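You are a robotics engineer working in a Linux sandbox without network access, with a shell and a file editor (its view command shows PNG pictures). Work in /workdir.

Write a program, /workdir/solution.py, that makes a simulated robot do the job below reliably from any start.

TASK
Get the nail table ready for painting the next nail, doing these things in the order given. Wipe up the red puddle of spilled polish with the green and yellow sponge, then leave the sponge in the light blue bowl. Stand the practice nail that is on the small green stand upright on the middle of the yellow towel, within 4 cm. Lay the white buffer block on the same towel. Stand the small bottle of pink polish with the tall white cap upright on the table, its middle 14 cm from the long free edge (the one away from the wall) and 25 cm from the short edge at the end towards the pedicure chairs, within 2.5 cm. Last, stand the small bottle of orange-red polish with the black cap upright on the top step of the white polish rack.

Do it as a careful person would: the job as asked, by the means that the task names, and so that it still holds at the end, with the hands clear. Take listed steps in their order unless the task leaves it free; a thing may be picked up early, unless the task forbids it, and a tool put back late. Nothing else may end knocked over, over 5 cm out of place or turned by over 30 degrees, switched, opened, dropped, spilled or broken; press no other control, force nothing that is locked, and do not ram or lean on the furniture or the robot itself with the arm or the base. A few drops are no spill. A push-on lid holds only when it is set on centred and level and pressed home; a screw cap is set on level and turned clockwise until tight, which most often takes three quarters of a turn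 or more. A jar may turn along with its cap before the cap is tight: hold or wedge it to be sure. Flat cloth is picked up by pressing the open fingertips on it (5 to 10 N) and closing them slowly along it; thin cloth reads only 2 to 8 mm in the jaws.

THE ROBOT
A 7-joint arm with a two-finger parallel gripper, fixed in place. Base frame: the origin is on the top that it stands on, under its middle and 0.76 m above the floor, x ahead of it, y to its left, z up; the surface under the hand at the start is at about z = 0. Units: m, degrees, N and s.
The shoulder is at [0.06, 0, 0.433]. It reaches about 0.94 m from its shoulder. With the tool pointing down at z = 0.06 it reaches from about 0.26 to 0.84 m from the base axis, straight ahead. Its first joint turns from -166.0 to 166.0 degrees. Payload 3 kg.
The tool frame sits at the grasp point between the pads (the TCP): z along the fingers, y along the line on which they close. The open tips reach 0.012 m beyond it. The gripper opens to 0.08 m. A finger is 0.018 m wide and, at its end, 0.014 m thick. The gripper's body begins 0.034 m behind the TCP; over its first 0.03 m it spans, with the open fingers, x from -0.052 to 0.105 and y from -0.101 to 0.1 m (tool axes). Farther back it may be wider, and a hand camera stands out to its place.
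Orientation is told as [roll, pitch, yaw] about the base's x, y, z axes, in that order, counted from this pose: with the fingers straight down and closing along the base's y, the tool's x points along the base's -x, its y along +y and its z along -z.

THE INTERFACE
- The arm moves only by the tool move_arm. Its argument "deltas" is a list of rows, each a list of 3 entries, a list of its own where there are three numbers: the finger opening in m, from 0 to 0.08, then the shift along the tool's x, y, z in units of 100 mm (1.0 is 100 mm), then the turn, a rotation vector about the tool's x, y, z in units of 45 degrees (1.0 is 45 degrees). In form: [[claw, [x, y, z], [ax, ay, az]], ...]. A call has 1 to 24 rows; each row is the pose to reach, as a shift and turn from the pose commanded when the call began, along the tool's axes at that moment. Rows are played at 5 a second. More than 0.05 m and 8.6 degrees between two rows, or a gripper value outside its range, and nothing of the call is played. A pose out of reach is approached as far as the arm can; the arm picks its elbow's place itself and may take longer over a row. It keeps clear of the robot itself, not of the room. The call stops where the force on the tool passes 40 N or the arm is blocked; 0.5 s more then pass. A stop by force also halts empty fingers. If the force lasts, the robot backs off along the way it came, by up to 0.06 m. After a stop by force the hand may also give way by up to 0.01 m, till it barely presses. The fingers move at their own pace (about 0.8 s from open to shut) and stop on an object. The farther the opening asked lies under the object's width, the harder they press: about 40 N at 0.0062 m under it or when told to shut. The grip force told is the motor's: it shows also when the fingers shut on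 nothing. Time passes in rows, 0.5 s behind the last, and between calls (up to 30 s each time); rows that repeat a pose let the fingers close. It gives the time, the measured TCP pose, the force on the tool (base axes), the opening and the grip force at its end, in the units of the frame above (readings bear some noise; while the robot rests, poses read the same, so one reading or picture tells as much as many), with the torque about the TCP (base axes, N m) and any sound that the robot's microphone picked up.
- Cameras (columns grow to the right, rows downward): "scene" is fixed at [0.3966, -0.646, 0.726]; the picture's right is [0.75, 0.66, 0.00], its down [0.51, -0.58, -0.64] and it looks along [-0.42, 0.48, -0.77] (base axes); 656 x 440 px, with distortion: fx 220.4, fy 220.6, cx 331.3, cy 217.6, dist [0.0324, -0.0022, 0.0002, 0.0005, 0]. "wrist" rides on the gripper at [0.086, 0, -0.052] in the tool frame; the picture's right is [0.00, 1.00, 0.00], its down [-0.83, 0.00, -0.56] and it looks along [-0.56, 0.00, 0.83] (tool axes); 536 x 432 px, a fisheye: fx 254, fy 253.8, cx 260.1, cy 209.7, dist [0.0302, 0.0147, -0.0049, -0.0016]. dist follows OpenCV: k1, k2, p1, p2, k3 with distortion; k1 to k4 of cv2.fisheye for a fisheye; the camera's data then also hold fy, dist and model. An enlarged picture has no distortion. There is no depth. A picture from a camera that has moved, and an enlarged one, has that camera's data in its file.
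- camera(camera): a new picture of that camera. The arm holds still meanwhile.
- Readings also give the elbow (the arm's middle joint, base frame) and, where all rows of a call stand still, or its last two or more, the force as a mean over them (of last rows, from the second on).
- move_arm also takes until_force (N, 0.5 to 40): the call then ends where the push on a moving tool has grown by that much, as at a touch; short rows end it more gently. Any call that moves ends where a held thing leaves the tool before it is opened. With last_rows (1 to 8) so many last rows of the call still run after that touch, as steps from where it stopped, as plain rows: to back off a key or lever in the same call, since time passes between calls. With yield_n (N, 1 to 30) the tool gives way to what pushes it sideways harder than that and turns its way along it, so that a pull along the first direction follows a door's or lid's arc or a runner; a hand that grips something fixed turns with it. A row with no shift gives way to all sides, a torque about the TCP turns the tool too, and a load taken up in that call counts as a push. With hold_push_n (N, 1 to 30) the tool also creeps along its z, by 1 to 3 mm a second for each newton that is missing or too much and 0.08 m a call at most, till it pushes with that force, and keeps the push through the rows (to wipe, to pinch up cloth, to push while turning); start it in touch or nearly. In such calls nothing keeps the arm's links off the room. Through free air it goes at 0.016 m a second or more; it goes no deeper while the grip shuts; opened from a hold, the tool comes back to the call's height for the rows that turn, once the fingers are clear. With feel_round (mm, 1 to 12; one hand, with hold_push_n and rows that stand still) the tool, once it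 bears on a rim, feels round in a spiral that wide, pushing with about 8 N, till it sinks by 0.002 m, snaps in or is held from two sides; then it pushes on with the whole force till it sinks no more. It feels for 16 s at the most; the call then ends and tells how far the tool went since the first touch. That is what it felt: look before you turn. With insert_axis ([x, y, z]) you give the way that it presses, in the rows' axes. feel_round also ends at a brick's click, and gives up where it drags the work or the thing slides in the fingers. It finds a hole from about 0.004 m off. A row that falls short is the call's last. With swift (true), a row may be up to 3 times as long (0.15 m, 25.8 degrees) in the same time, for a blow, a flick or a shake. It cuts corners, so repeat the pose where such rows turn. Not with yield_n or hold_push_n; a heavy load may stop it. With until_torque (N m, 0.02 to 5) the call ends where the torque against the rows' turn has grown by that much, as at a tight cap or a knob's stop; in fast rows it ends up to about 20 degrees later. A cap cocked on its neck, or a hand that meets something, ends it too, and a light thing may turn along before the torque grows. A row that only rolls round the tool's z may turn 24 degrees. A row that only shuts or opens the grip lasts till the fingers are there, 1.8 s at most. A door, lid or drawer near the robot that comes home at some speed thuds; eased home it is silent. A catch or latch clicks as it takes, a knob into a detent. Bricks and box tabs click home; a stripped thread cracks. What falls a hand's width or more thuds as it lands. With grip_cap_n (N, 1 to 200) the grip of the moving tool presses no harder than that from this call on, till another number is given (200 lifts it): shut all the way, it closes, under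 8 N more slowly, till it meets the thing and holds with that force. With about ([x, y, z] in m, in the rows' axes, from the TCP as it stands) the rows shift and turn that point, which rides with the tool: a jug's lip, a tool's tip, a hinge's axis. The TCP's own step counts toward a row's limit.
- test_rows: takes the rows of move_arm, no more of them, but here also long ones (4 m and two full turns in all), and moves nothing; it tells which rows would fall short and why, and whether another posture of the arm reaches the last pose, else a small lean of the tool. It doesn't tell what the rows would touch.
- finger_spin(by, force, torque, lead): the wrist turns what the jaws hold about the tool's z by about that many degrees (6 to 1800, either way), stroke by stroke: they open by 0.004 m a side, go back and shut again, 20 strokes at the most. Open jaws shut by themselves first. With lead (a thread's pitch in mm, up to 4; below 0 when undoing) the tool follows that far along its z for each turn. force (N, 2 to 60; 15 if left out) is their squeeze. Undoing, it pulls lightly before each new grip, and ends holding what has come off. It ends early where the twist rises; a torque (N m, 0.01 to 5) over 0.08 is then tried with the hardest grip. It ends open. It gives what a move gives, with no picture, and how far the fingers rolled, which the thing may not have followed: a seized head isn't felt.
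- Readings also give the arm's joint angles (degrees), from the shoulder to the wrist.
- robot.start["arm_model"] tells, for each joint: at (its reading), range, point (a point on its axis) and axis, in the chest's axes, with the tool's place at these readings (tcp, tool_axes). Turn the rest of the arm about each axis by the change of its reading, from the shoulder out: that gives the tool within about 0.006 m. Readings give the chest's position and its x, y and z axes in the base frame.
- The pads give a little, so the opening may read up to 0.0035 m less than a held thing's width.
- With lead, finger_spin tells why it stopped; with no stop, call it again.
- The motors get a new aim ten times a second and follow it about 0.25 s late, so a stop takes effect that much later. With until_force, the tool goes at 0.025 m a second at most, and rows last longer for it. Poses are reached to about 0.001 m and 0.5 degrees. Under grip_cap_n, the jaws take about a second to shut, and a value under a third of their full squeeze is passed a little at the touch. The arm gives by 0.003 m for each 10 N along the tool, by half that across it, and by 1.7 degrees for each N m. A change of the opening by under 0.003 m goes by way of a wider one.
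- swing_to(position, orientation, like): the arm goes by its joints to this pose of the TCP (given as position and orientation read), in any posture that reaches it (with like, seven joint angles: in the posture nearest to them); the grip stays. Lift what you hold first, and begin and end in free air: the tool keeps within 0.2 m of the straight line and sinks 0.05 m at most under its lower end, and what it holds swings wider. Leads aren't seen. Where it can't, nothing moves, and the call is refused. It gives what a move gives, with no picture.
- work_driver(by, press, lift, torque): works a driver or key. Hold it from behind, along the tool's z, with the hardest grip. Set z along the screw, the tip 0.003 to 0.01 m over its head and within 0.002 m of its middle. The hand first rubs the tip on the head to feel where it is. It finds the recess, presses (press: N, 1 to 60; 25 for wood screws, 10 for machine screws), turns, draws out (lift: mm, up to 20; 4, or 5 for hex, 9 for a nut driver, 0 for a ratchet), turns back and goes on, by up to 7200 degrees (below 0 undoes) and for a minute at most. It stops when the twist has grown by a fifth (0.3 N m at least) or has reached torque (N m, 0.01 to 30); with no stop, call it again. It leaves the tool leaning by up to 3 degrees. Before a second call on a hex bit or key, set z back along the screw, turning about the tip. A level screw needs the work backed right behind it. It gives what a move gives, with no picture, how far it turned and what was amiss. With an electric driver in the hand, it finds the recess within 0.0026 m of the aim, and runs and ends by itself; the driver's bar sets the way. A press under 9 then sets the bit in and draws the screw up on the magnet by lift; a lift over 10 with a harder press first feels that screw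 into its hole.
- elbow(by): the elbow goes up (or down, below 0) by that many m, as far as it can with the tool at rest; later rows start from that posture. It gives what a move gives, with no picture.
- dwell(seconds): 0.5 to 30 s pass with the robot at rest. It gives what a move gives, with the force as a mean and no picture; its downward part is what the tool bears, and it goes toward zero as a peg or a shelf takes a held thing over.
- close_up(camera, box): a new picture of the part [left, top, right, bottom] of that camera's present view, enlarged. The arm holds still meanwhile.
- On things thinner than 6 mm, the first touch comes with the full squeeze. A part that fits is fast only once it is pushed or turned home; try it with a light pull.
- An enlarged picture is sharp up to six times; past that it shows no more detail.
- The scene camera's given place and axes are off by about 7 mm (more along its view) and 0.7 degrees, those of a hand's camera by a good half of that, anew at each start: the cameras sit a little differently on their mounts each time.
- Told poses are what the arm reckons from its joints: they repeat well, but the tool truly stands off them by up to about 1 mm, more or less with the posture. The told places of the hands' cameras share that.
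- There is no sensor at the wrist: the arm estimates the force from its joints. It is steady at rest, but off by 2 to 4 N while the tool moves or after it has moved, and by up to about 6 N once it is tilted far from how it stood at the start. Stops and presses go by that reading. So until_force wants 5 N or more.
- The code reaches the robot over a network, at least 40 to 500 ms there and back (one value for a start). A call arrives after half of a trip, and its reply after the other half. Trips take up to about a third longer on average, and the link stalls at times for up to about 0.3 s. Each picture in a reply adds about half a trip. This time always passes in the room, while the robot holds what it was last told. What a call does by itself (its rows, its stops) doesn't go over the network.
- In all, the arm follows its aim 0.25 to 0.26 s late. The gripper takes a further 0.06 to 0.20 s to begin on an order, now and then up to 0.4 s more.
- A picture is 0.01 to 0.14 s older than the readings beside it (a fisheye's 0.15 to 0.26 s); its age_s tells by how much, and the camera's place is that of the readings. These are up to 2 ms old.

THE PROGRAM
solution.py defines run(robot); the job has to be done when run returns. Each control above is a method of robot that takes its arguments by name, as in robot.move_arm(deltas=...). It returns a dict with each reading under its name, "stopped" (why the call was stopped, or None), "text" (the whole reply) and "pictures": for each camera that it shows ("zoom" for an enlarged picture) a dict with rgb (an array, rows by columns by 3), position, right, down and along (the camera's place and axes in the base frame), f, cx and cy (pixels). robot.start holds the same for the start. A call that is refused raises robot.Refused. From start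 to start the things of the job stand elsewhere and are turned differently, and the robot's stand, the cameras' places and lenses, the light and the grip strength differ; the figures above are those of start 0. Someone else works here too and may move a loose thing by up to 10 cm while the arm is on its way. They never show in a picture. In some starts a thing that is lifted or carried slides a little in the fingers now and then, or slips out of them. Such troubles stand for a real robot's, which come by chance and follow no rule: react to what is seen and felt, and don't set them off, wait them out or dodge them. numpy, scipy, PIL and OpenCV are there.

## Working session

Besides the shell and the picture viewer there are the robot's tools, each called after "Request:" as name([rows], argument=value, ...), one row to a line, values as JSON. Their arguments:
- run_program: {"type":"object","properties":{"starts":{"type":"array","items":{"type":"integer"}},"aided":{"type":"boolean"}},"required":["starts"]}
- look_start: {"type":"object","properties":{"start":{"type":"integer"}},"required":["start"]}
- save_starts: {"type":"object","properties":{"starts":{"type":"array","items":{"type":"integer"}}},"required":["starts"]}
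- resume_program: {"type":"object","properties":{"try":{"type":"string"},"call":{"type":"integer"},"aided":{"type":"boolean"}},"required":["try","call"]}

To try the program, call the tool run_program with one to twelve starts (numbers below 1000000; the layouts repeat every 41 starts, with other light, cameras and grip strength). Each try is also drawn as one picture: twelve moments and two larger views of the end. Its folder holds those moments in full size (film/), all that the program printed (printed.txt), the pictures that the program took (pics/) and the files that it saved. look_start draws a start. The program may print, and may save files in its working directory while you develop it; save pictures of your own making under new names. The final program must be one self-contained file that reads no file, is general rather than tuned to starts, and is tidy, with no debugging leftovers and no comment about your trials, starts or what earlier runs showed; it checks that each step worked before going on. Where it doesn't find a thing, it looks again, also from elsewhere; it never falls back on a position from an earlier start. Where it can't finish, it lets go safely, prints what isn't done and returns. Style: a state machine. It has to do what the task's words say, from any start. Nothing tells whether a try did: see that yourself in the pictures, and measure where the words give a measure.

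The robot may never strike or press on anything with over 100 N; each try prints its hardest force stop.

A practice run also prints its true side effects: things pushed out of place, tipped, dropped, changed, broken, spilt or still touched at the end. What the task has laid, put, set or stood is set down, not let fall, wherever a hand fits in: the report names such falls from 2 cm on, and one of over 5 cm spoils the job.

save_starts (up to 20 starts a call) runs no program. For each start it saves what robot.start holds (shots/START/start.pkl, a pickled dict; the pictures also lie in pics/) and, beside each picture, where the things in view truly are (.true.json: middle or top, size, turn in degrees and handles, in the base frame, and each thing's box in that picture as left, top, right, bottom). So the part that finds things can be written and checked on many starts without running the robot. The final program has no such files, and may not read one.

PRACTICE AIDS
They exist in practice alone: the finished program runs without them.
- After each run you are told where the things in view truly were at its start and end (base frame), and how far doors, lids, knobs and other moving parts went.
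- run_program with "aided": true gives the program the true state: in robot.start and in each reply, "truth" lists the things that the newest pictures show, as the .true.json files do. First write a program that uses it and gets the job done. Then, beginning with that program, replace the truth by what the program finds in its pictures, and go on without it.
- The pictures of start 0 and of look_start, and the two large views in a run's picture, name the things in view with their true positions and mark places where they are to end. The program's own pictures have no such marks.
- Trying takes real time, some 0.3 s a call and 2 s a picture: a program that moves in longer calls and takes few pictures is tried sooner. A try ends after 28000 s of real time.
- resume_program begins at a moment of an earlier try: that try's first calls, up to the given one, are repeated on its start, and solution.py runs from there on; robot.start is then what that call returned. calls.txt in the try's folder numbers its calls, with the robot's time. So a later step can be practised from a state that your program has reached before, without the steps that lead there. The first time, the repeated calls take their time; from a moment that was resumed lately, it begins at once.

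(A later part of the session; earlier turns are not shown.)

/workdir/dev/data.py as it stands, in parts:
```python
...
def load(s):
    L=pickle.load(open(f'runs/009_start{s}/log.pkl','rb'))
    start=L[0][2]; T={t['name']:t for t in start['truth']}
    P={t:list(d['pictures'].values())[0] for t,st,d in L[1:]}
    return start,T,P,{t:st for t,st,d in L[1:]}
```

Request:
run_program(starts=[139,148,108,95,59,60,64,69,71,72,73,75], aided=true)

```text
start 139: the program ran to its end; ended at 325 s after 179 calls; force stops 0; side effects: none; picture: runs/026_start139/film.png
truly, at the start (base frame, m): sponge middle [0.299, -0.18, 0.016]; soak bowl middle [0.191, -0.327, 0.028], turned -179.0 degrees; practice nail on the green stand middle [0.327, 0.131, 0.013], turned -15.0 degrees; yellow hand towel middle [0.287, 0.582, 0.003], its own corners [[0.133, 0.432, 0.003], [0.415, 0.427, 0.003], [0.431, 0.714, 0.003], [0.148, 0.72, 0.003]], 100% lying open; white buffer block middle [-0.021, 0.24, 0.013], turned 156.0 degrees; pink polish middle [0.2, 0.1, 0.025], turned -90.0 degrees; nail table top [0.255, 0.025, 0.0], turned 0.0 degrees; coral polish middle [0.26, 0.03, 0.025], turned -70.0 degrees; top step of the polish rack top [0.562, 0.008, 0.061], turned 16.0 degrees; taupe polish brush cap middle [0.553, 0.047, 0.104], turned -79.0 degrees; teal polish brush cap middle [0.568, -0.005, 0.104], turned -78.0 degrees; taupe polish middle [0.553, 0.047, 0.087], turned -79.0 degrees; teal polish middle [0.568, -0.005, 0.087], turned -78.0 degrees; yellow polish brush cap middle [0.583, -0.058, 0.104], turned -63.0 degrees; white polish brush cap middle [0.484, 0.053, 0.054], turned -67.0 degrees; black polish brush cap middle [0.466, 0.116, 0.054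], turned -71.0 degrees
truly, at the end (base frame, m): sponge middle [0.192, -0.327, 0.036]; soak bowl middle [0.191, -0.327, 0.028], turned -179.0 degrees; practice nail on the green stand middle [0.291, 0.587, 0.018], turned 30.0 degrees; yellow hand towel middle [0.287, 0.582, 0.003], its own corners [[0.133, 0.432, 0.003], [0.415, 0.427, 0.003], [0.431, 0.714, 0.003], [0.148, 0.72, 0.003]], 100% lying open; white buffer block middle [0.221, 0.66, 0.018], turned 147.0 degrees; pink polish middle [0.022, 0.499, 0.025], turned -22.0 degrees; nail table top [0.255, 0.025, 0.0], turned 0.0 degrees; coral polish middle [0.53, 0.115, 0.087], turned 55.0 degrees; top step of the polish rack top [0.562, 0.008, 0.061], turned 16.0 degrees; nail brush middle [0.05, -0.4, 0.017], turned 0.0 degrees; sanitiser spray trigger middle [0.404, -0.49, 0.18], turned to -0.0 degrees (shut 0.0, open 20.0); black emery board middle [0.05, -0.5, 0.002], turned 0.0 degrees; practice nail on the black stand middle [0.209, -0.21, 0.013], turned 0.0 degrees; cotton swab middle [0.325, -0.303, 0.003], turned 8.0 degrees; cotton swab middle [0.325, -0.282, 0.003], turned 4.0 degrees; cotton swab middle [0.325, -0.26, 0.003], turned 0.0 degrees
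truly, parts that move: nail lamp key slides from 0 (shut) to 2 (open) mm: -0 at the start, -0 to -0 on the way, -0 at the end; sanitiser spray trigger turns from 0 (shut) to 20 (open) degrees: -0 at the start, -0 to -0 on the way, -0 at the end; massage lotion pump slides from 0 (shut) to 13 (open) mm: -0 at the start, -0 to -0 on the way, -0 at the end; dial turns from 0 (shut) to 355 (open) degrees: 0 at the start, 0 to 0 on the way, 0 at the end
The table is ready.

start 148: the program ran to its end; ended at 320 s after 200 calls; force stops 0; side effects: none; picture: runs/026_start148/film.png
truly, at the start (base frame, m): sponge middle [0.106, -0.177, 0.016]; soak bowl middle [0.25, -0.468, 0.028], turned 95.0 degrees; practice nail on the green stand middle [0.423, 0.106, 0.013], turned -57.0 degrees; yellow hand towel middle [0.287, 0.582, 0.003], its own corners [[0.133, 0.432, 0.003], [0.415, 0.427, 0.003], [0.431, 0.714, 0.003], [0.148, 0.72, 0.003]], 100% lying open; white buffer block middle [0.202, 0.376, 0.013], turned -93.0 degrees; pink polish middle [0.2, 0.1, 0.025], turned -90.0 degrees; nail table top [0.255, 0.025, 0.0], turned 0.0 degrees; coral polish middle [0.26, 0.03, 0.025], turned -70.0 degrees; top step of the polish rack top [0.585, -0.06, 0.061], turned 0.0 degrees; black polish brush cap middle [0.523, 0.07, 0.054], turned -88.0 degrees; taupe polish brush cap middle [0.587, -0.02, 0.104], turned -95.0 degrees; white polish brush cap middle [0.523, 0.005, 0.054], turned -84.0 degrees; black polish middle [0.523, 0.07, 0.037], turned -88.0 degrees; taupe polish middle [0.587, -0.02, 0.087], turned -95.0 degrees; white polish middle [0.523, 0.005, 0.037], turned -84.0 degrees; teal polish brush cap middle [0.587, -0.075, 0.104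], turned -94.0 degrees
truly, at the end (base frame, m): sponge middle [0.251, -0.468, 0.036]; soak bowl middle [0.25, -0.468, 0.028], turned 95.0 degrees; practice nail on the green stand middle [0.295, 0.587, 0.018], turned -6.0 degrees; yellow hand towel middle [0.287, 0.582, 0.003], its own corners [[0.133, 0.432, 0.003], [0.415, 0.427, 0.003], [0.431, 0.714, 0.003], [0.148, 0.72, 0.003]], 100% lying open; white buffer block middle [0.223, 0.66, 0.018], turned -92.0 degrees; pink polish middle [0.022, 0.5, 0.025], turned -24.0 degrees; nail table top [0.255, 0.025, 0.0], turned 0.0 degrees; coral polish middle [0.588, 0.045, 0.087], turned 90.0 degrees; top step of the polish rack top [0.585, -0.06, 0.061], turned 0.0 degrees; sanitiser spray trigger middle [0.404, -0.49, 0.18], turned to -0.0 degrees (shut 0.0, open 20.0); nail brush middle [0.05, -0.4, 0.017], turned 0.0 degrees; practice nail on the black stand middle [0.209, -0.21, 0.013], turned 0.0 degrees; cotton swab middle [0.325, -0.303, 0.003], turned 8.0 degrees; cotton swab middle [0.325, -0.282, 0.003], turned 4.0 degrees; cotton swab middle [0.325, -0.26, 0.003], turned 0.0 degrees; sanitiser spray middle [0.435, -0.49, 0.112], turned 0.0 degrees
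truly, parts that move: nail lamp key slides from 0 (shut) to 2 (open) mm: -0 at the start, -0 to -0 on the way, -0 at the end; sanitiser spray trigger turns from 0 (shut) to 20 (open) degrees: -0 at the start, -0 to -0 on the way, -0 at the end; massage lotion pump slides from 0 (shut) to 13 (open) mm: -0 at the start, -0 to -0 on the way, -0 at the end; dial turns from 0 (shut) to 355 (open) degrees: 0 at the start, 0 to 0 on the way, 0 at the end
GRIP: the orange-red polish has left the fingers
The table is ready.

start 108: the program ran to its end; ended at 292 s after 177 calls; force stops 0; side effects: none; picture: runs/026_start108/film.png
truly, at the start (base frame, m): sponge middle [0.386, 0.018, 0.016]; soak bowl middle [0.251, -0.232, 0.028], turned 67.0 degrees; practice nail on the green stand middle [0.316, 0.3, 0.013], turned -155.0 degrees; yellow hand towel middle [0.287, 0.782, 0.003], its own corners [[0.133, 0.632, 0.003], [0.415, 0.627, 0.003], [0.431, 0.914, 0.003], [0.148, 0.92, 0.003]], 100% lying open; white buffer block middle [0.13, 0.252, 0.013], turned 7.0 degrees; pink polish middle [0.2, 0.3, 0.025], turned -90.0 degrees; nail table top [0.255, 0.225, 0.0], turned 0.0 degrees; coral polish middle [0.26, 0.23, 0.025], turned -70.0 degrees; top step of the polish rack top [0.585, 0.14, 0.061], turned 0.0 degrees; nail lamp key middle [0.36, 0.5, 0.099], slid to -0.0 (shut 0.0, open 0.002); pink polish brush cap middle [0.2, 0.3, 0.042], turned -90.0 degrees; coral polish brush cap middle [0.26, 0.23, 0.042], turned -70.0 degrees; nail lamp middle [0.4, 0.5, 0.049], turned 0.0 degrees
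truly, at the end (base frame, m): sponge middle [0.251, -0.232, 0.036]; soak bowl middle [0.251, -0.232, 0.028], turned 67.0 degrees; practice nail on the green stand middle [0.288, 0.79, 0.018], turned 57.0 degrees; yellow hand towel middle [0.287, 0.782, 0.003], its own corners [[0.133, 0.634, 0.003], [0.415, 0.627, 0.003], [0.431, 0.914, 0.003], [0.148, 0.92, 0.003]], 100% lying open; white buffer block middle [0.219, 0.724, 0.018], turned 177.0 degrees; pink polish middle [0.023, 0.696, 0.025], turned -60.0 degrees; nail table top [0.255, 0.225, 0.0], turned 0.0 degrees; coral polish middle [0.586, 0.249, 0.087], turned 52.0 degrees; top step of the polish rack top [0.585, 0.14, 0.061], turned 0.0 degrees; sanitiser spray trigger middle [0.404, -0.29, 0.18], turned to -0.0 degrees (shut 0.0, open 20.0); sanitiser spray middle [0.435, -0.29, 0.112], turned 0.0 degrees; spa disinfectant cap middle [0.565, -0.27, 0.174], turned -90.0 degrees; pumice stone middle [0.23, -0.4, 0.016], turned 20.0 degrees; practice nail on the blue stand middle [0.4, -0.18, 0.013], turned 0.0 degrees; cuticle oil cap middle [0.57, -0.175, 0.104], turned -90.0 degrees; spa disinfectant middle [0.565, -0.27, 0.089], turned -90.0 degrees
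truly, parts that move: nail lamp key slides from 0 (shut) to 2 (open) mm: -0 at the start, -0 to -0 on the way, -0 at the end; sanitiser spray trigger turns from 0 (shut) to 20 (open) degrees: -0 at the start, -0 to -0 on the way, -0 at the end; dial turns from 0 (shut) to 355 (open) degrees: 0 at the start, 0 to 0 on the way, 0 at the end; massage lotion pump slides from 0 (shut) to 13 (open) mm: -0 at the start, -0 to -0 on the way, -0 at the end
The table is ready.

start 95: the program ran to its end; ended at 310 s after 166 calls; force stops 0; side effects: none; picture: runs/026_start95/film.png
truly, at the start (base frame, m): sponge middle [0.377, 0.005, 0.016]; soak bowl middle [0.239, -0.222, 0.028], turned 98.0 degrees; practice nail on the green stand middle [0.322, 0.345, 0.013], turned -156.0 degrees; yellow hand towel middle [0.287, 0.782, 0.003], its own corners [[0.133, 0.632, 0.003], [0.415, 0.627, 0.003], [0.431, 0.914, 0.003], [0.148, 0.92, 0.003]], 100% lying open; white buffer block middle [0.234, 0.512, 0.013], turned -147.0 degrees; pink polish middle [0.2, 0.3, 0.025], turned -90.0 degrees; nail table top [0.255, 0.225, 0.0], turned 0.0 degrees; coral polish middle [0.26, 0.23, 0.025], turned -70.0 degrees; top step of the polish rack top [0.582, 0.163, 0.061], turned -8.0 degrees; lilac polish brush cap middle [0.566, 0.039, 0.104], turned -108.0 degrees; yellow polish brush cap middle [0.574, 0.093, 0.104], turned -88.0 degrees; teal polish brush cap middle [0.582, 0.148, 0.104], turned -102.0 degrees; plum polish brush cap middle [0.502, 0.043, 0.054], turned -98.0 degrees; navy polish brush cap middle [0.511, 0.107, 0.054], turned -90.0 degrees; lilac polish middle [0.566, 0.039, 0.087], turned -108.0 degrees; yellow polish middle [0.574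, 0.093, 0.087], turned -88.0 degrees
truly, at the end (base frame, m): sponge middle [0.24, -0.222, 0.036]; soak bowl middle [0.239, -0.222, 0.028], turned 98.0 degrees; practice nail on the green stand middle [0.288, 0.778, 0.018], turned -177.0 degrees; yellow hand towel middle [0.287, 0.782, 0.003], its own corners [[0.133, 0.632, 0.003], [0.415, 0.627, 0.003], [0.431, 0.914, 0.003], [0.148, 0.92, 0.003]], 100% lying open; white buffer block middle [0.289, 0.722, 0.018], turned -151.0 degrees; pink polish middle [0.021, 0.701, 0.025], turned -63.0 degrees; nail table top [0.255, 0.225, 0.0], turned 0.0 degrees; coral polish middle [0.599, 0.268, 0.087], turned 105.0 degrees; top step of the polish rack top [0.582, 0.163, 0.061], turned -8.0 degrees; sanitiser spray trigger middle [0.404, -0.29, 0.18], turned to -0.0 degrees (shut 0.0, open 20.0); sanitiser spray middle [0.435, -0.29, 0.112], turned 0.0 degrees; spa disinfectant cap middle [0.565, -0.27, 0.174], turned -90.0 degrees; pumice stone middle [0.23, -0.4, 0.016], turned 20.0 degrees; practice nail on the blue stand middle [0.4, -0.18, 0.013], turned 0.0 degrees; cuticle oil cap middle [0.57, -0.175, 0.104], turned -90.0 degrees; spa disinfectant middle [0.565, -0.27, 0.089], turned -90.0 degrees
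truly, parts that move: sanitiser spray trigger turns from 0 (shut) to 20 (open) degrees: -0 at the start, -0 to -0 on the way, -0 at the end; nail lamp key slides from 0 (shut) to 2 (open) mm: -0 at the start, -0 to -0 on the way, -0 at the end; dial turns from 0 (shut) to 355 (open) degrees: 0 at the start, 0 to 0 on the way, 0 at the end; massage lotion pump slides from 0 (shut) to 13 (open) mm: -0 at the start, -0 to -0 on the way, -0 at the end
The table is ready.

start 59: the program ran to its end; ended at 259 s after 156 calls; force stops 0; side effects: none; picture: runs/026_start59/film.png
truly, at the start (base frame, m): sponge middle [0.363, 0.02, 0.016]; soak bowl middle [0.225, -0.239, 0.028], turned 88.0 degrees; practice nail on the green stand middle [0.277, 0.295, 0.013], turned 157.0 degrees; yellow hand towel middle [0.287, 0.782, 0.003], its own corners [[0.133, 0.632, 0.003], [0.415, 0.627, 0.003], [0.431, 0.914, 0.003], [0.148, 0.92, 0.003]], 100% lying open; white buffer block middle [0.189, 0.475, 0.013], turned -123.0 degrees; pink polish middle [0.2, 0.3, 0.025], turned -90.0 degrees; nail table top [0.255, 0.225, 0.0], turned 0.0 degrees; coral polish middle [0.26, 0.23, 0.025], turned -70.0 degrees; top step of the polish rack top [0.585, 0.14, 0.061], turned 0.0 degrees; pink polish brush cap middle [0.2, 0.3, 0.042], turned -90.0 degrees; coral polish brush cap middle [0.26, 0.23, 0.042], turned -70.0 degrees; nail lamp key middle [0.36, 0.5, 0.099], slid to -0.0 (shut 0.0, open 0.002); nail lamp middle [0.4, 0.5, 0.049], turned 0.0 degrees; black polish brush cap middle [0.523, 0.27, 0.054], turned -88.0 degrees; practice nail on the gold stand middle [0.185, 0.14, 0.013], turned 0.0 degrees; white polish brush cap middle [0.523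, 0.205, 0.054], turned -84.0 degrees
truly, at the end (base frame, m): sponge middle [0.227, -0.237, 0.036]; soak bowl middle [0.226, -0.238, 0.028], turned 88.0 degrees; pink polish middle [0.02, 0.703, 0.025], turned -61.0 degrees; coral polish middle [0.587, 0.249, 0.087], turned 60.0 degrees; top step of the polish rack top [0.585, 0.14, 0.061], turned 0.0 degrees; sanitiser spray trigger middle [0.404, -0.29, 0.18], turned to -0.0 degrees (shut 0.0, open 20.0); pumice stone middle [0.23, -0.4, 0.016], turned 20.0 degrees; sanitiser spray middle [0.435, -0.29, 0.112], turned 0.0 degrees; black emery board middle [0.05, -0.3, 0.002], turned 0.0 degrees; nail brush middle [0.05, -0.2, 0.017], turned 0.0 degrees; spa disinfectant cap middle [0.565, -0.27, 0.174], turned -90.0 degrees; teaspoon middle [0.41, -0.43, 0.007], turned 10.0 degrees; practice nail on the blue stand middle [0.4, -0.18, 0.013], turned 0.0 degrees; salt tub lid middle [0.556, -0.4, 0.081], turned -90.0 degrees; cotton swab middle [0.325, -0.103, 0.003], turned 8.0 degrees; cotton swab middle [0.325, -0.082, 0.003], turned 4.0 degrees
truly, parts that move: nail lamp key slides from 0 (shut) to 2 (open) mm: -0 at the start, -0 to -0 on the way, -0 at the end; sanitiser spray trigger turns from 0 (shut) to 20 (open) degrees: -0 at the start, -0 to -0 on the way, -0 at the end; massage lotion pump slides from 0 (shut) to 13 (open) mm: -0 at the start, -0 to -0 on the way, -0 at the end; dial turns from 0 (shut) to 355 (open) degrees: 0 at the start, 0 to 0 on the way, 0 at the end
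The table is ready.

start 60: the program ran to its end; ended at 275 s after 167 calls; force stops 0; side effects: none; picture: runs/026_start60/film.png
truly, at the start (base frame, m): sponge middle [0.259, -0.173, 0.016]; soak bowl middle [0.007, -0.286, 0.028], turned 160.0 degrees; practice nail on the green stand middle [0.526, -0.047, 0.013], turned 9.0 degrees; yellow hand towel middle [0.756, 0.421, 0.003], its own corners [[0.541, 0.424, 0.003], [0.737, 0.22, 0.003], [0.951, 0.413, 0.003], [0.755, 0.617, 0.003]], 100% lying open; white buffer block middle [0.435, 0.095, 0.013], turned 43.0 degrees; pink polish middle [0.354, 0.141, 0.025], turned -135.0 degrees; nail table top [0.339, 0.049, 0.0], turned -45.0 degrees; coral polish middle [0.346, 0.049, 0.025], turned -115.0 degrees; top step of the polish rack top [0.514, -0.268, 0.061], turned -45.0 degrees; pink polish brush cap middle [0.354, 0.141, 0.042], turned -135.0 degrees; coral polish brush cap middle [0.346, 0.049, 0.042], turned -115.0 degrees; nail lamp key middle [0.608, 0.17, 0.099], slid to -0.0 (shut 0.0, open 0.002); practice nail on the gold stand middle [0.23, 0.039, 0.013], turned -45.0 degrees
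truly, at the end (base frame, m): sponge middle [0.007, -0.287, 0.036]; soak bowl middle [0.007, -0.286, 0.028], turned 160.0 degrees; practice nail on the green stand middle [0.764, 0.421, 0.018], turned 167.0 degrees; yellow hand towel middle [0.756, 0.421, 0.003], its own corners [[0.542, 0.424, 0.003], [0.737, 0.221, 0.003], [0.95, 0.412, 0.003], [0.755, 0.617, 0.003]], 100% lying open; white buffer block middle [0.663, 0.426, 0.018], turned 132.0 degrees; pink polish middle [0.508, 0.549, 0.025], turned -110.0 degrees; nail table top [0.339, 0.049, 0.0], turned -45.0 degrees; coral polish middle [0.591, -0.191, 0.087], turned 8.0 degrees; top step of the polish rack top [0.514, -0.268, 0.061], turned -45.0 degrees; sanitiser spray trigger middle [0.081, -0.42, 0.18], turned to -0.0 degrees (shut 0.0, open 20.0); pumice stone middle [-0.12, -0.375, 0.016], turned -25.0 degrees; sanitiser spray middle [0.103, -0.442, 0.112], turned -45.0 degrees; spa disinfectant cap middle [0.208, -0.519, 0.174], turned -135.0 degrees; teaspoon middle [-0.014, -0.523, 0.007], turned -35.0 degrees; black emery board middle [-0.177, -0.177, 0.002], turned -45.0 degrees; practice nail on the blue stand middle [0.156, -0.339, 0.013], turned -45.0 degrees
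truly, parts that move: nail lamp key slides from 0 (shut) to 2 (open) mm: -0 at the start, -0 to -0 on the way, -0 at the end; sanitiser spray trigger turns from 0 (shut) to 20 (open) degrees: -0 at the start, -0 to -0 on the way, -0 at the end; massage lotion pump slides from 0 (shut) to 13 (open) mm: -0 at the start, -0 to -0 on the way, -0 at the end; dial turns from 0 (shut) to 355 (open) degrees: 0 at the start, 0 to 0 on the way, 0 at the end
The table is ready.

start 64: the program ran to its end; ended at 293 s after 183 calls; force stops 0; side effects: none; picture: runs/026_start64/film.png
truly, at the start (base frame, m): sponge middle [0.368, 0.006, 0.016]; soak bowl middle [0.257, -0.269, 0.028], turned 0.0 degrees; practice nail on the green stand middle [0.295, 0.295, 0.013], turned 176.0 degrees; yellow hand towel middle [0.287, 0.782, 0.003], its own corners [[0.133, 0.632, 0.003], [0.415, 0.627, 0.003], [0.431, 0.914, 0.003], [0.148, 0.92, 0.003]], 100% lying open; white buffer block middle [0.141, 0.535, 0.013], turned 49.0 degrees; pink polish middle [0.2, 0.3, 0.025], turned -90.0 degrees; nail table top [0.255, 0.225, 0.0], turned 0.0 degrees; coral polish middle [0.26, 0.23, 0.025], turned -70.0 degrees; top step of the polish rack top [0.587, 0.193, 0.061], turned -6.0 degrees; pink polish brush cap middle [0.2, 0.3, 0.042], turned -90.0 degrees; coral polish brush cap middle [0.26, 0.23, 0.042], turned -70.0 degrees; practice nail on the gold stand middle [0.185, 0.14, 0.013], turned 0.0 degrees; nail lamp key middle [0.36, 0.5, 0.099], slid to -0.0 (shut 0.0, open 0.002)
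truly, at the end (base frame, m): sponge middle [0.257, -0.269, 0.036]; soak bowl middle [0.257, -0.269, 0.028], turned 0.0 degrees; practice nail on the green stand middle [0.287, 0.784, 0.018], turned 132.0 degrees; yellow hand towel middle [0.287, 0.782, 0.003], its own corners [[0.133, 0.632, 0.003], [0.415, 0.627, 0.003], [0.431, 0.914, 0.003], [0.148, 0.92, 0.003]], 100% lying open; white buffer block middle [0.215, 0.722, 0.018], turned 57.0 degrees; pink polish middle [0.021, 0.701, 0.025], turned -60.0 degrees; nail table top [0.255, 0.225, 0.0], turned 0.0 degrees; coral polish middle [0.598, 0.3, 0.087], turned 105.0 degrees; top step of the polish rack top [0.587, 0.193, 0.061], turned -6.0 degrees; sanitiser spray trigger middle [0.404, -0.29, 0.18], turned to -0.0 degrees (shut 0.0, open 20.0); sanitiser spray middle [0.435, -0.29, 0.112], turned 0.0 degrees; spa disinfectant cap middle [0.565, -0.27, 0.174], turned -90.0 degrees; pumice stone middle [0.23, -0.4, 0.016], turned 20.0 degrees; practice nail on the blue stand middle [0.4, -0.18, 0.013], turned 0.0 degrees; salt tub lid middle [0.556, -0.4, 0.081], turned -90.0 degrees; teaspoon middle [0.41, -0.43, 0.007], turned 10.0 degrees
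truly, parts that move: nail lamp key slides from 0 (shut) to 2 (open) mm: -0 at the start, -0 to -0 on the way, -0 at the end; sanitiser spray trigger turns from 0 (shut) to 20 (open) degrees: -0 at the start, -0 to -0 on the way, -0 at the end; massage lotion pump slides from 0 (shut) to 13 (open) mm: -0 at the start, -0 to -0 on the way, -0 at the end; dial turns from 0 (shut) to 355 (open) degrees: 0 at the start, 0 to 0 on the way, 0 at the end
CARRY: the hand did not get there (the held thing left the tool; the commanded pose is now the measured one)
CARRY: the practice nail has left the fingers
The table is ready.

start 69: the program ran to its end; ended at 289 s after 170 calls; force stops 0; side effects: none; picture: runs/026_start69/film.png
truly, at the start (base frame, m): sponge middle [0.114, -0.23, 0.016]; soak bowl middle [0.244, -0.444, 0.028], turned 9.0 degrees; practice nail on the green stand middle [0.327, 0.095, 0.013], turned 100.0 degrees; yellow hand towel middle [0.287, 0.582, 0.003], its own corners [[0.133, 0.432, 0.003], [0.415, 0.427, 0.003], [0.431, 0.714, 0.003], [0.148, 0.72, 0.003]], 100% lying open; white buffer block middle [0.183, 0.339, 0.013], turned 128.0 degrees; pink polish middle [0.2, 0.1, 0.025], turned -90.0 degrees; nail table top [0.255, 0.025, 0.0], turned 0.0 degrees; coral polish middle [0.26, 0.03, 0.025], turned -70.0 degrees; top step of the polish rack top [0.593, -0.03, 0.061], turned 0.0 degrees; taupe polish brush cap middle [0.595, 0.01, 0.104], turned -95.0 degrees; black polish brush cap middle [0.531, 0.1, 0.054], turned -87.0 degrees; white polish brush cap middle [0.531, 0.035, 0.054], turned -84.0 degrees; teal polish brush cap middle [0.595, -0.045, 0.104], turned -94.0 degrees; taupe polish middle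 [0.595, 0.01, 0.087], turned -95.0 degrees; mint polish brush cap middle [0.531, -0.03, 0.054], turned -101.0 degrees; black polish middle [0.531, 0.1, 0.037], turned -87.0 degrees
truly, at the end (base frame, m): sponge middle [0.245, -0.444, 0.036]; soak bowl middle [0.244, -0.444, 0.028], turned 9.0 degrees; practice nail on the green stand middle [0.292, 0.587, 0.018], turned 150.0 degrees; yellow hand towel middle [0.287, 0.582, 0.003], its own corners [[0.133, 0.432, 0.003], [0.415, 0.427, 0.003], [0.43, 0.714, 0.004], [0.148, 0.72, 0.003]], 100% lying open; white buffer block middle [0.226, 0.662, 0.018], turned 147.0 degrees; nail table top [0.255, 0.025, 0.0], turned 0.0 degrees; coral polish middle [0.594, 0.078, 0.087], turned 93.0 degrees; top step of the polish rack top [0.593, -0.03, 0.061], turned 0.0 degrees; sanitiser spray trigger middle [0.404, -0.49, 0.18], turned to -0.0 degrees (shut 0.0, open 20.0); cotton swab middle [0.325, -0.303, 0.003], turned 8.0 degrees; cotton swab middle [0.325, -0.282, 0.003], turned 4.0 degrees; practice nail on the black stand middle [0.209, -0.21, 0.013], turned 0.0 degrees; cotton swab middle [0.325, -0.26, 0.003], turned 0.0 degrees; sanitiser spray middle [0.435, -0.49, 0.112], turned 0.0 degrees; practice nail on the blue stand middle [0.4, -0.38, 0.013], turned 0.0 degrees; nail brush middle [0.05, -0.4, 0.017], turned 0.0 degrees
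truly, parts that move: nail lamp key slides from 0 (shut) to 2 (open) mm: -0 at the start, -0 to -0 on the way, -0 at the end; sanitiser spray trigger turns from 0 (shut) to 20 (open) degrees: -0 at the start, -0 to -0 on the way, -0 at the end; massage lotion pump slides from 0 (shut) to 13 (open) mm: -0 at the start, -0 to -0 on the way, -0 at the end; dial turns from 0 (shut) to 355 (open) degrees: 0 at the start, 0 to 0 on the way, 0 at the end
The table is ready.

start 71: the program ran to its end; ended at 322 s after 161 calls; force stops 0; side effects: none; picture: runs/026_start71/film.png
truly, at the start (base frame, m): sponge middle [0.407, 0.015, 0.016]; soak bowl middle [0.282, -0.25, 0.028], turned -81.0 degrees; practice nail on the green stand middle [0.32, 0.255, 0.013], turned 81.0 degrees; yellow hand towel middle [0.287, 0.782, 0.003], its own corners [[0.133, 0.632, 0.003], [0.415, 0.627, 0.003], [0.431, 0.914, 0.003], [0.148, 0.92, 0.003]], 100% lying open; white buffer block middle [0.08, 0.306, 0.013], turned 44.0 degrees; pink polish middle [0.2, 0.3, 0.025], turned -90.0 degrees; nail table top [0.255, 0.225, 0.0], turned 0.0 degrees; coral polish middle [0.26, 0.23, 0.025], turned -70.0 degrees; top step of the polish rack top [0.585, 0.14, 0.061], turned 0.0 degrees; pink polish brush cap middle [0.2, 0.3, 0.042], turned -90.0 degrees; coral polish brush cap middle [0.26, 0.23, 0.042], turned -70.0 degrees; nail lamp key middle [0.36, 0.5, 0.099], slid to -0.0 (shut 0.0, open 0.002); practice nail on the gold stand middle [0.185, 0.14, 0.013], turned 0.0 degrees; nail lamp middle [0.4, 0.5, 0.049], turned 0.0 degrees; practice nail on the grey stand middle [0.197, 0.065, 0.013], turned 0.0 degrees
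truly, at the end (base frame, m): sponge middle [0.282, -0.249, 0.036]; soak bowl middle [0.282, -0.25, 0.028], turned -81.0 degrees; practice nail on the green stand middle [0.297, 0.788, 0.018], turned -111.0 degrees; yellow hand towel middle [0.287, 0.782, 0.003], its own corners [[0.133, 0.632, 0.003], [0.415, 0.627, 0.003], [0.431, 0.914, 0.003], [0.148, 0.92, 0.003]], 100% lying open; white buffer block middle [0.289, 0.721, 0.018], turned -33.0 degrees; pink polish middle [0.023, 0.702, 0.025], turned -63.0 degrees; nail table top [0.255, 0.225, 0.0], turned 0.0 degrees; coral polish middle [0.586, 0.249, 0.087], turned 85.0 degrees; top step of the polish rack top [0.585, 0.14, 0.061], turned 0.0 degrees; sanitiser spray trigger middle [0.408, -0.291, 0.18], turned to -0.0 degrees (shut 0.0, open 20.0); sanitiser spray middle [0.438, -0.291, 0.112], turned 0.0 degrees; pumice stone middle [0.23, -0.4, 0.016], turned 20.0 degrees; spa disinfectant cap middle [0.565, -0.27, 0.174], turned -90.0 degrees; teaspoon middle [0.41, -0.43, 0.007], turned 10.0 degrees; practice nail on the blue stand middle [0.4, -0.18, 0.013], turned 0.0 degrees; black emery board middle [0.05, -0.3, 0.002], turned 0.0 degrees
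truly, parts that move: nail lamp key slides from 0 (shut) to 2 (open) mm: -0 at the start, -0 to -0 on the way, -0 at the end; sanitiser spray trigger turns from 0 (shut) to 20 (open) degrees: -0 at the start, -0 to -0 on the way, -0 at the end; massage lotion pump slides from 0 (shut) to 13 (open) mm: -0 at the start, -0 to -0 on the way, -0 at the end; dial turns from 0 (shut) to 355 (open) degrees: 0 at the start, 0 to 0 on the way, 0 at the end
The table is ready.

start 72: the program ran to its end; ended at 300 s after 158 calls; force stops 0; side effects: none; picture: runs/026_start72/film.png
truly, at the start (base frame, m): sponge middle [0.355, 0.016, 0.016]; soak bowl middle [0.263, -0.256, 0.028], turned 72.0 degrees; practice nail on the green stand middle [0.394, 0.256, 0.013], turned 137.0 degrees; yellow hand towel middle [0.287, 0.782, 0.003], its own corners [[0.133, 0.632, 0.003], [0.415, 0.627, 0.003], [0.431, 0.914, 0.003], [0.148, 0.92, 0.003]], 100% lying open; white buffer block middle [0.11, 0.388, 0.013], turned 75.0 degrees; pink polish middle [0.2, 0.3, 0.025], turned -90.0 degrees; nail table top [0.255, 0.225, 0.0], turned 0.0 degrees; coral polish middle [0.26, 0.23, 0.025], turned -70.0 degrees; top step of the polish rack top [0.585, 0.14, 0.061], turned 0.0 degrees; pink polish brush cap middle [0.2, 0.3, 0.042], turned -90.0 degrees; nail lamp key middle [0.36, 0.5, 0.099], slid to -0.0 (shut 0.0, open 0.002); coral polish brush cap middle [0.26, 0.23, 0.042], turned -70.0 degrees; nail lamp middle [0.4, 0.5, 0.049], turned 0.0 degrees; practice nail on the gold stand middle [0.185, 0.14, 0.013], turned 0.0 degrees; black polish brush cap middle [0.523, 0.27, 0.054], turned -88.0 degrees; white polish brush cap middle [0.523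, 0.205, 0.054], turned -84.0 degrees
truly, at the end (base frame, m): sponge middle [0.264, -0.256, 0.036]; soak bowl middle [0.263, -0.256, 0.028], turned 72.0 degrees; practice nail on the green stand middle [0.287, 0.778, 0.018], turned -108.0 degrees; yellow hand towel middle [0.287, 0.782, 0.003], its own corners [[0.133, 0.632, 0.003], [0.415, 0.627, 0.003], [0.431, 0.914, 0.003], [0.148, 0.92, 0.003]], 100% lying open; pink polish middle [0.021, 0.7, 0.025], turned -67.0 degrees; coral polish middle [0.586, 0.25, 0.087], turned 94.0 degrees; top step of the polish rack top [0.585, 0.14, 0.061], turned 0.0 degrees; sanitiser spray trigger middle [0.404, -0.29, 0.18], turned to -0.0 degrees (shut 0.0, open 20.0); sanitiser spray middle [0.435, -0.29, 0.112], turned 0.0 degrees; spa disinfectant cap middle [0.565, -0.27, 0.174], turned -90.0 degrees; pumice stone middle [0.23, -0.4, 0.016], turned 20.0 degrees; practice nail on the blue stand middle [0.4, -0.18, 0.013], turned 0.0 degrees; cuticle oil cap middle [0.57, -0.175, 0.104], turned -90.0 degrees; spa disinfectant middle [0.565, -0.27, 0.089], turned -90.0 degrees; salt tub lid middle [0.556, -0.4, 0.081], turned -90.0 degrees; teaspoon middle [0.41, -0.43, 0.007], turned 10.0 degrees
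truly, parts that move: nail lamp key slides from 0 (shut) to 2 (open) mm: -0 at the start, -0 to -0 on the way, -0 at the end; sanitiser spray trigger turns from 0 (shut) to 20 (open) degrees: -0 at the start, -0 to -0 on the way, -0 at the end; massage lotion pump slides from 0 (shut) to 13 (open) mm: -0 at the start, -0 to -0 on the way, -0 at the end; dial turns from 0 (shut) to 355 (open) degrees: 0 at the start, 0 to 0 on the way, 0 at the end
The table is ready.

start 73: the program ran to its end; ended at 278 s after 167 calls; force stops 1, the hardest at 40 N; side effects: none; picture: runs/026_start73/film.png
truly, at the start (base frame, m): sponge middle [0.254, -0.225, 0.016]; soak bowl middle [0.035, -0.377, 0.028], turned -46.0 degrees; practice nail on the green stand middle [0.516, -0.121, 0.013], turned -139.0 degrees; yellow hand towel middle [0.756, 0.35, 0.003], its own corners [[0.541, 0.353, 0.003], [0.737, 0.15, 0.003], [0.951, 0.342, 0.003], [0.755, 0.546, 0.003]], 100% lying open; white buffer block middle [0.227, 0.161, 0.013], turned -52.0 degrees; pink polish middle [0.354, 0.071, 0.025], turned -135.0 degrees; nail table top [0.339, -0.021, 0.0], turned -45.0 degrees; coral polish middle [0.346, -0.021, 0.025], turned -115.0 degrees; top step of the polish rack top [0.513, -0.314, 0.061], turned -45.0 degrees; lilac polish brush cap middle [0.426, -0.404, 0.104], turned -145.0 degrees; yellow polish brush cap middle [0.465, -0.365, 0.104], turned -125.0 degrees; plum polish brush cap middle [0.377, -0.363, 0.054], turned -135.0 degrees; polish remover cap middle [0.332, -0.473, 0.124], turned -135.0 degrees; navy polish brush cap middle [0.423, -0.317, 0.054], turned -127.0 degrees; teal polish brush cap middle [0.504, -0.326, 0.104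], turned -139.0 degrees; lilac polish middle [0.426, -0.404, 0.087], turned -145.0 degrees
truly, at the end (base frame, m): sponge middle [0.035, -0.377, 0.036]; soak bowl middle [0.035, -0.377, 0.028], turned -46.0 degrees; practice nail on the green stand middle [0.767, 0.354, 0.018], turned -101.0 degrees; yellow hand towel middle [0.756, 0.35, 0.003], its own corners [[0.541, 0.353, 0.003], [0.737, 0.15, 0.003], [0.951, 0.342, 0.003], [0.755, 0.546, 0.003]], 100% lying open; white buffer block middle [0.714, 0.307, 0.018], turned 134.0 degrees; pink polish middle [0.509, 0.479, 0.025], turned -102.0 degrees; nail table top [0.339, -0.021, 0.0], turned -45.0 degrees; coral polish middle [0.589, -0.24, 0.087], turned 4.0 degrees; top step of the polish rack top [0.513, -0.314, 0.061], turned -45.0 degrees; sanitiser spray trigger middle [0.081, -0.492, 0.18], turned to -0.0 degrees (shut 0.0, open 20.0); sanitiser spray middle [0.103, -0.513, 0.112], turned -44.0 degrees; pumice stone middle [-0.12, -0.446, 0.016], turned -25.0 degrees; spa disinfectant cap middle [0.209, -0.59, 0.174], turned -135.0 degrees; practice nail on the blue stand middle [0.156, -0.41, 0.013], turned -45.0 degrees; nail brush middle [-0.106, -0.177, 0.017], turned -45.0 degrees; cotton swab middle [0.157, -0.303, 0.003], turned -37.0 degrees
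truly, parts that move: nail lamp key slides from 0 (shut) to 2 (open) mm: -0 at the start, -0 to -0 on the way, -0 at the end; sanitiser spray trigger turns from 0 (shut) to 20 (open) degrees: -0 at the start, -0 to -0 on the way, -0 at the end; massage lotion pump slides from 0 (shut) to 13 (open) mm: -0 at the start, -0 to -0 on the way, -0 at the end; dial turns from 0 (shut) to 355 (open) degrees: 0 at the start, 0 to 0 on the way, 0 at the end
CARRY: the hand did not get there (the force on the tool passed its limit at 40 N (the readings are from after the stop); the commanded pose is now the measured one)
The table is ready.

start 75: the program ran to its end; ended at 310 s after 158 calls; force stops 0; side effects: none; picture: runs/026_start75/film.png
truly, at the start (base frame, m): sponge middle [0.331, 0.009, 0.016]; soak bowl middle [0.288, -0.227, 0.028], turned 87.0 degrees; practice nail on the green stand middle [0.425, 0.316, 0.013], turned -135.0 degrees; yellow hand towel middle [0.287, 0.782, 0.003], its own corners [[0.133, 0.632, 0.003], [0.415, 0.627, 0.003], [0.431, 0.914, 0.003], [0.148, 0.92, 0.003]], 100% lying open; white buffer block middle [0.184, 0.475, 0.013], turned -167.0 degrees; pink polish middle [0.2, 0.3, 0.025], turned -90.0 degrees; nail table top [0.255, 0.225, 0.0], turned 0.0 degrees; coral polish middle [0.26, 0.23, 0.025], turned -70.0 degrees; top step of the polish rack top [0.585, 0.14, 0.061], turned 0.0 degrees; yellow polish brush cap middle [0.587, 0.07, 0.104], turned -80.0 degrees; lilac polish brush cap middle [0.587, 0.015, 0.104], turned -100.0 degrees; teal polish brush cap middle [0.587, 0.125, 0.104], turned -94.0 degrees; yellow polish middle [0.587, 0.07, 0.087], turned -80.0 degrees; lilac polish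 middle [0.587, 0.015, 0.087], turned -100.0 degrees; polish remover cap middle [0.57, -0.1, 0.124], turned -90.0 degrees; navy polish brush cap middle [0.523, 0.075, 0.054], turned -82.0 degrees
truly, at the end (base frame, m): sponge middle [0.288, -0.228, 0.036]; soak bowl middle [0.288, -0.227, 0.028], turned 87.0 degrees; yellow hand towel middle [0.287, 0.782, 0.003], its own corners [[0.133, 0.632, 0.003], [0.415, 0.627, 0.003], [0.431, 0.914, 0.003], [0.148, 0.92, 0.003]], 100% lying open; white buffer block middle [0.216, 0.719, 0.018], turned -157.0 degrees; pink polish middle [0.025, 0.697, 0.025], turned -61.0 degrees; nail table top [0.255, 0.225, 0.0], turned 0.0 degrees; coral polish middle [0.589, 0.247, 0.087], turned 54.0 degrees; top step of the polish rack top [0.585, 0.14, 0.061], turned 0.0 degrees; sanitiser spray trigger middle [0.404, -0.29, 0.18], turned to -0.0 degrees (shut 0.0, open 20.0); sanitiser spray middle [0.435, -0.29, 0.112], turned 0.0 degrees; pumice stone middle [0.23, -0.4, 0.016], turned 20.0 degrees; spa disinfectant cap middle [0.565, -0.27, 0.174], turned -90.0 degrees; practice nail on the blue stand middle [0.4, -0.18, 0.013], turned 0.0 degrees; teaspoon middle [0.41, -0.43, 0.007], turned 10.0 degrees; salt tub lid middle [0.556, -0.4, 0.081], turned -90.0 degrees; spa disinfectant middle [0.565, -0.27, 0.089], turned -90.0 degrees
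truly, parts that move: sanitiser spray trigger turns from 0 (shut) to 20 (open) degrees: -0 at the start, -0 to -0 on the way, -0 at the end; nail lamp key slides from 0 (shut) to 2 (open) mm: -0 at the start, -0 to -0 on the way, -0 at the end; massage lotion pump slides from 0 (shut) to 13 (open) mm: -0 at the start, -0 to -0 on the way, -0 at the end; dial turns from 0 (shut) to 355 (open) degrees: 0 at the start, 0 to 0 on the way, 0 at the end
The table is ready.
```

```bash
cd /workdir; n=$(grep -m1 "40 N" runs/026_start73/log.txt | awk '{print $1}'); grep -B14 -A14 -m1 "40 N" runs/026_start73/log.txt | sed 's/move_//' | cut -c1-190; echo =====; grep -B16 -A22 -m1 "held thing left" runs/026_start64/log.txt | sed 's/move_//; s/q=\[[^]]*\]//' | cut -c1-190
```

```text
   40  10 t=75 p=[ 0.3531 -0.1589  0.0241] F=[-1.  -3.6  6.2] gap=0.0347 q=[-29  37   1 146  10  17   1]  
   41  4 t=76 p=[ 0.3644 -0.1666  0.1023] F=[-1.   1.5  0.3] gap=0.0344 q=[-28  22  -1 149   9  28   3]  
      inhand [-6.  1. 11.  0.]
CHECK_WIPE [sponge] cpu=9
  chosen p=[ 0.41  -0.203  0.188] az=-30 r=0.40 tw=10 tilt=0 clear [0.08]
  path n=1 top=0.19 cost=3.4
   42 swing 0 t=78 p=[ 0.4101 -0.2034  0.1879] F=[1.4 0.6 1.8] gap=0.0344 q=[-29   7  -1 155   0  18  10]  
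   43 camera
CARRY [sponge] cpu=10
  chosen p=[ 0.036 -0.376  0.046] az=-94 r=0.38 tw=57 tilt=20 clear [0.004]
  path n=4 top=0.23 cost=12.3
   44 swing 0 t=80 p=[ 0.4095 -0.2033  0.2302] F=[1.8 0.6 1.6] gap=0.0344 q=[-29  -1  -1 155   0  26  10]  
   45 swing 0 t=82 p=[ 0.2406 -0.3516  0.2298] F=[0.7 1.  2.8] gap=0.0337 q=[-45   1 -19 151   9  37  24]  
   46 swing 0 t=84 p=[ 0.0245 -0.3827  0.2299] F=[-0.1 -1.2  1.4] gap=0.0337 q=[-94   2  -6 150  22  44  32]  
   47 swing 0 t=85 p=[ 0.0238 -0.3883  0.1804] F=[2.7 1.  0.8] gap=0.0337 q=[-95  11  -4 148  27  38  27]  the force on the tool passed its limit at 40 N (the readings are from after the sto
!!! Trouble('the hand did not get there (the force on the tool passed its limit at 40 N (the readings are from after the stop); the commanded pose is now the measured one)')
RECOVER [sponge] cpu=10
   48  1 t=86 p=[ 0.0218 -0.3892  0.1904] F=[ 1.9  0.2 -0.3] gap=0.0337 q=[-95   9  -5 148  26  39  28]  
CARRY [sponge] cpu=10
  chosen p=[ 0.036 -0.376  0.046] az=-94 r=0.38 tw=77 tilt=20 clear [0.004]
  path n=1 top=0.12 cost=4.1
   49 swing 0 t=88 p=[ 0.0223 -0.3792  0.1248] F=[0.7 0.6 0.9] gap=0.0337 q=[-100   19    3  149   47   25   28]  
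   50 camera
SET_DOWN [sponge] cpu=10
   51  3 t=89 p=[ 0.0308 -0.3764  0.0755] F=[ 1.  -0.1  0.7] gap=0.0337 q=[-102   29    7  145   55   20   20]  
   52  11 t=92 p=[ 0.0356 -0.3765  0.0439] F=[-0.4  0.4  2.6] gap=0.0337 q=[-104   35    9  142   59   16   16] {'until_force': 5} stopped in row 10: the force on the tool changed by as much
   53  1 t=93 p=[ 0.0359 -0.3757  0.0502] F=[-0.6  0.2  0.2] gap=0.0337 q=[-103   34    9  143   58   17   17]  
   54  2 t=94 p=[ 0.0359 -0.3757  0.0502] F=[-0.4  0.3  0.1] gap=0.0716 q=[-103   34    9  143   58   17   17]  
   55  5 t=96 p=[ 0.0225 -0.3786  0.1289] F=[-0.4  1.5  1.5] gap=0.0716 q=[-98  18   1 149  47  26  28]  
=====
   62 camera
  find practice nail n=1 score=0.90 [0.294 0.296 0.   ] yaw=-3 up=1.00 err [-1.3  0.6] tyaw=176
   63  2 t=110 p=[0.3003 0.3041 0.0643] F=[-1.2  1.3  0.5] gap=0.0603   
   64 camera
  find practice nail n=1 score=0.91 [0.294 0.296 0.   ] yaw=-3 up=1.00 err [-1.4  0.8] tyaw=176
GRIP [practice nail] cpu=11
   65  9 t=113 p=[0.2933 0.2959 0.0238] F=[-1.3  1.9  0.5] gap=0.0476  {'until_force': 7} 
   66  2 t=115 p=[0.294  0.2963 0.0247] F=[-0.8  1.4 -0.1] gap=0.0221  {'grip_cap_n': 15} 
      inhand [-6. -0. 10.  0.]
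   67  5 t=116 p=[0.3059 0.3129 0.1021] F=[-0.4  0.7 -0.4] gap=0.0221   
CARRY [practice nail] cpu=11
  chosen p=[0.289 0.787 0.029] az=74 r=0.82 tw=-176 tilt=30 clear [0.08]
  path n=5 top=0.28 cost=9.2
   68 swing 0 t=119 p=[0.3057 0.3132 0.2799] F=[-1.   2.2 -0.3] gap=0.0216   
      inhand [-12.  -0.  20.   1.]
   69 swing 0 t=120 p=[0.3322 0.4571 0.2798] F=[-0.1  1.1 -1.2] gap=0.0216   
   70 swing 0 t=122 p=[0.3252 0.61   0.2797] F=[ 0.3  0.2 -0.7] gap=0.0117   the held thing left the tool; the commanded pose is now the measured one
      truth: practice nail on the green stand [0.333 0.457 0.257] -> [0.357 0.624 0.013] tilt 0
!!! Trouble('the hand did not get there (the held thing left the tool; the commanded pose is now the measured one)')
RECOVER [practice nail] cpu=12
   71  1 t=123 p=[0.3223 0.6094 0.2902] F=[-0.7  0.4 -1.3] gap=0.0000   
CARRY [practice nail] cpu=12
  chosen p=[0.289 0.787 0.029] az=74 r=0.82 tw=-156 tilt=30 clear [0.0709]
  path n=1 top=0.11 cost=4.7
   72 swing 0 t=125 p=[0.2755 0.7715 0.1059] F=[ 1.2 -1.2  1.4] gap=0.0000   
!!! Trouble('the practice nail has left the fingers')
RECOVER [practice nail] cpu=12
   73  2 t=127 p=[0.2752 0.7718 0.1061] F=[ 1.3 -1.4  0.6] gap=0.0419   
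   74  3 t=128 p=[0.2659 0.7612 0.1586] F=[ 0.9 -0.4  0.4] gap=0.0419   
SEARCH [practice nail] cpu=12
  chosen p=[0.214 0.719 0.206] az=78 r=0.74 tw=-142 tilt=20 clear [0.08]
  path n=1 top=0.21 cost=1.2
   75 swing 0 t=129 p=[0.2127 0.7189 0.2054] F=[0.  0.2 1. ] gap=0.0419   
   76 camera
  chosen p=[0.327 0.728 0.211] az=70 r=0.78 tw=-70 tilt=-20 clear [0.08]
  path n=1 top=0.21 cost=1.3
   77 swing 0 t=132 p=[0.3261 0.7287 0.2108] F=[-0.6 -0.3  1.5] gap=0.0419   
   78 camera
  find practice nail n=2 score=0.89 [0.356 0.623 0.   ] yaw=-35 up=1.00 err [-1.3 -0.9] tyaw=-39
```

```bash
cd /workdir; cat > dev/moved.py <<'EOF'
"""first sighting of any small move of a bystander, per try"""
import sys,pickle,glob,numpy as np
JOB={'sponge','practice nail on the green stand','white buffer block','pink polish','coral polish','pink polish brush cap','coral polish brush cap','yellow hand towel'}
for folder in sorted(glob.glob(f'runs/{sys.argv[1]}_start*')):
    try: f=open(folder+'/rec.pkl','rb')
    except Exception: continue
    T={};n=-1;out=[]
    while True:
        try: name,kw,d=pickle.load(f)
        except Exception: break
        n+=1
        for t in d.get('truth',[]) if isinstance(d,dict) else []:
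            c=np.r_[t.get('centre') or t.get('top'),(t.get('yaw') or 0)/1000]; o=T.get(t['name'])
            if t['name'] in JOB or 'swab' in t['name'] or 'cord' in t['name']: continue
            if o is not None and 0.0015<abs(c-o[0]).max()<.3: out.append(f"{t['name']} {(1000*(c-o[0])).round().astype(int)} calls {o[1]}-{n}")
            T[t['name']]=(c,n)
    if out: print(folder[5:],'; '.join(out[:5]))
EOF
for r in 022 024 026; do python dev/moved.py $r; done
```

```text
026_start71 sanitiser spray trigger [ 4 -1  0  0] calls 47-48; sanitiser spray [ 3 -1  0  0] calls 47-48
```

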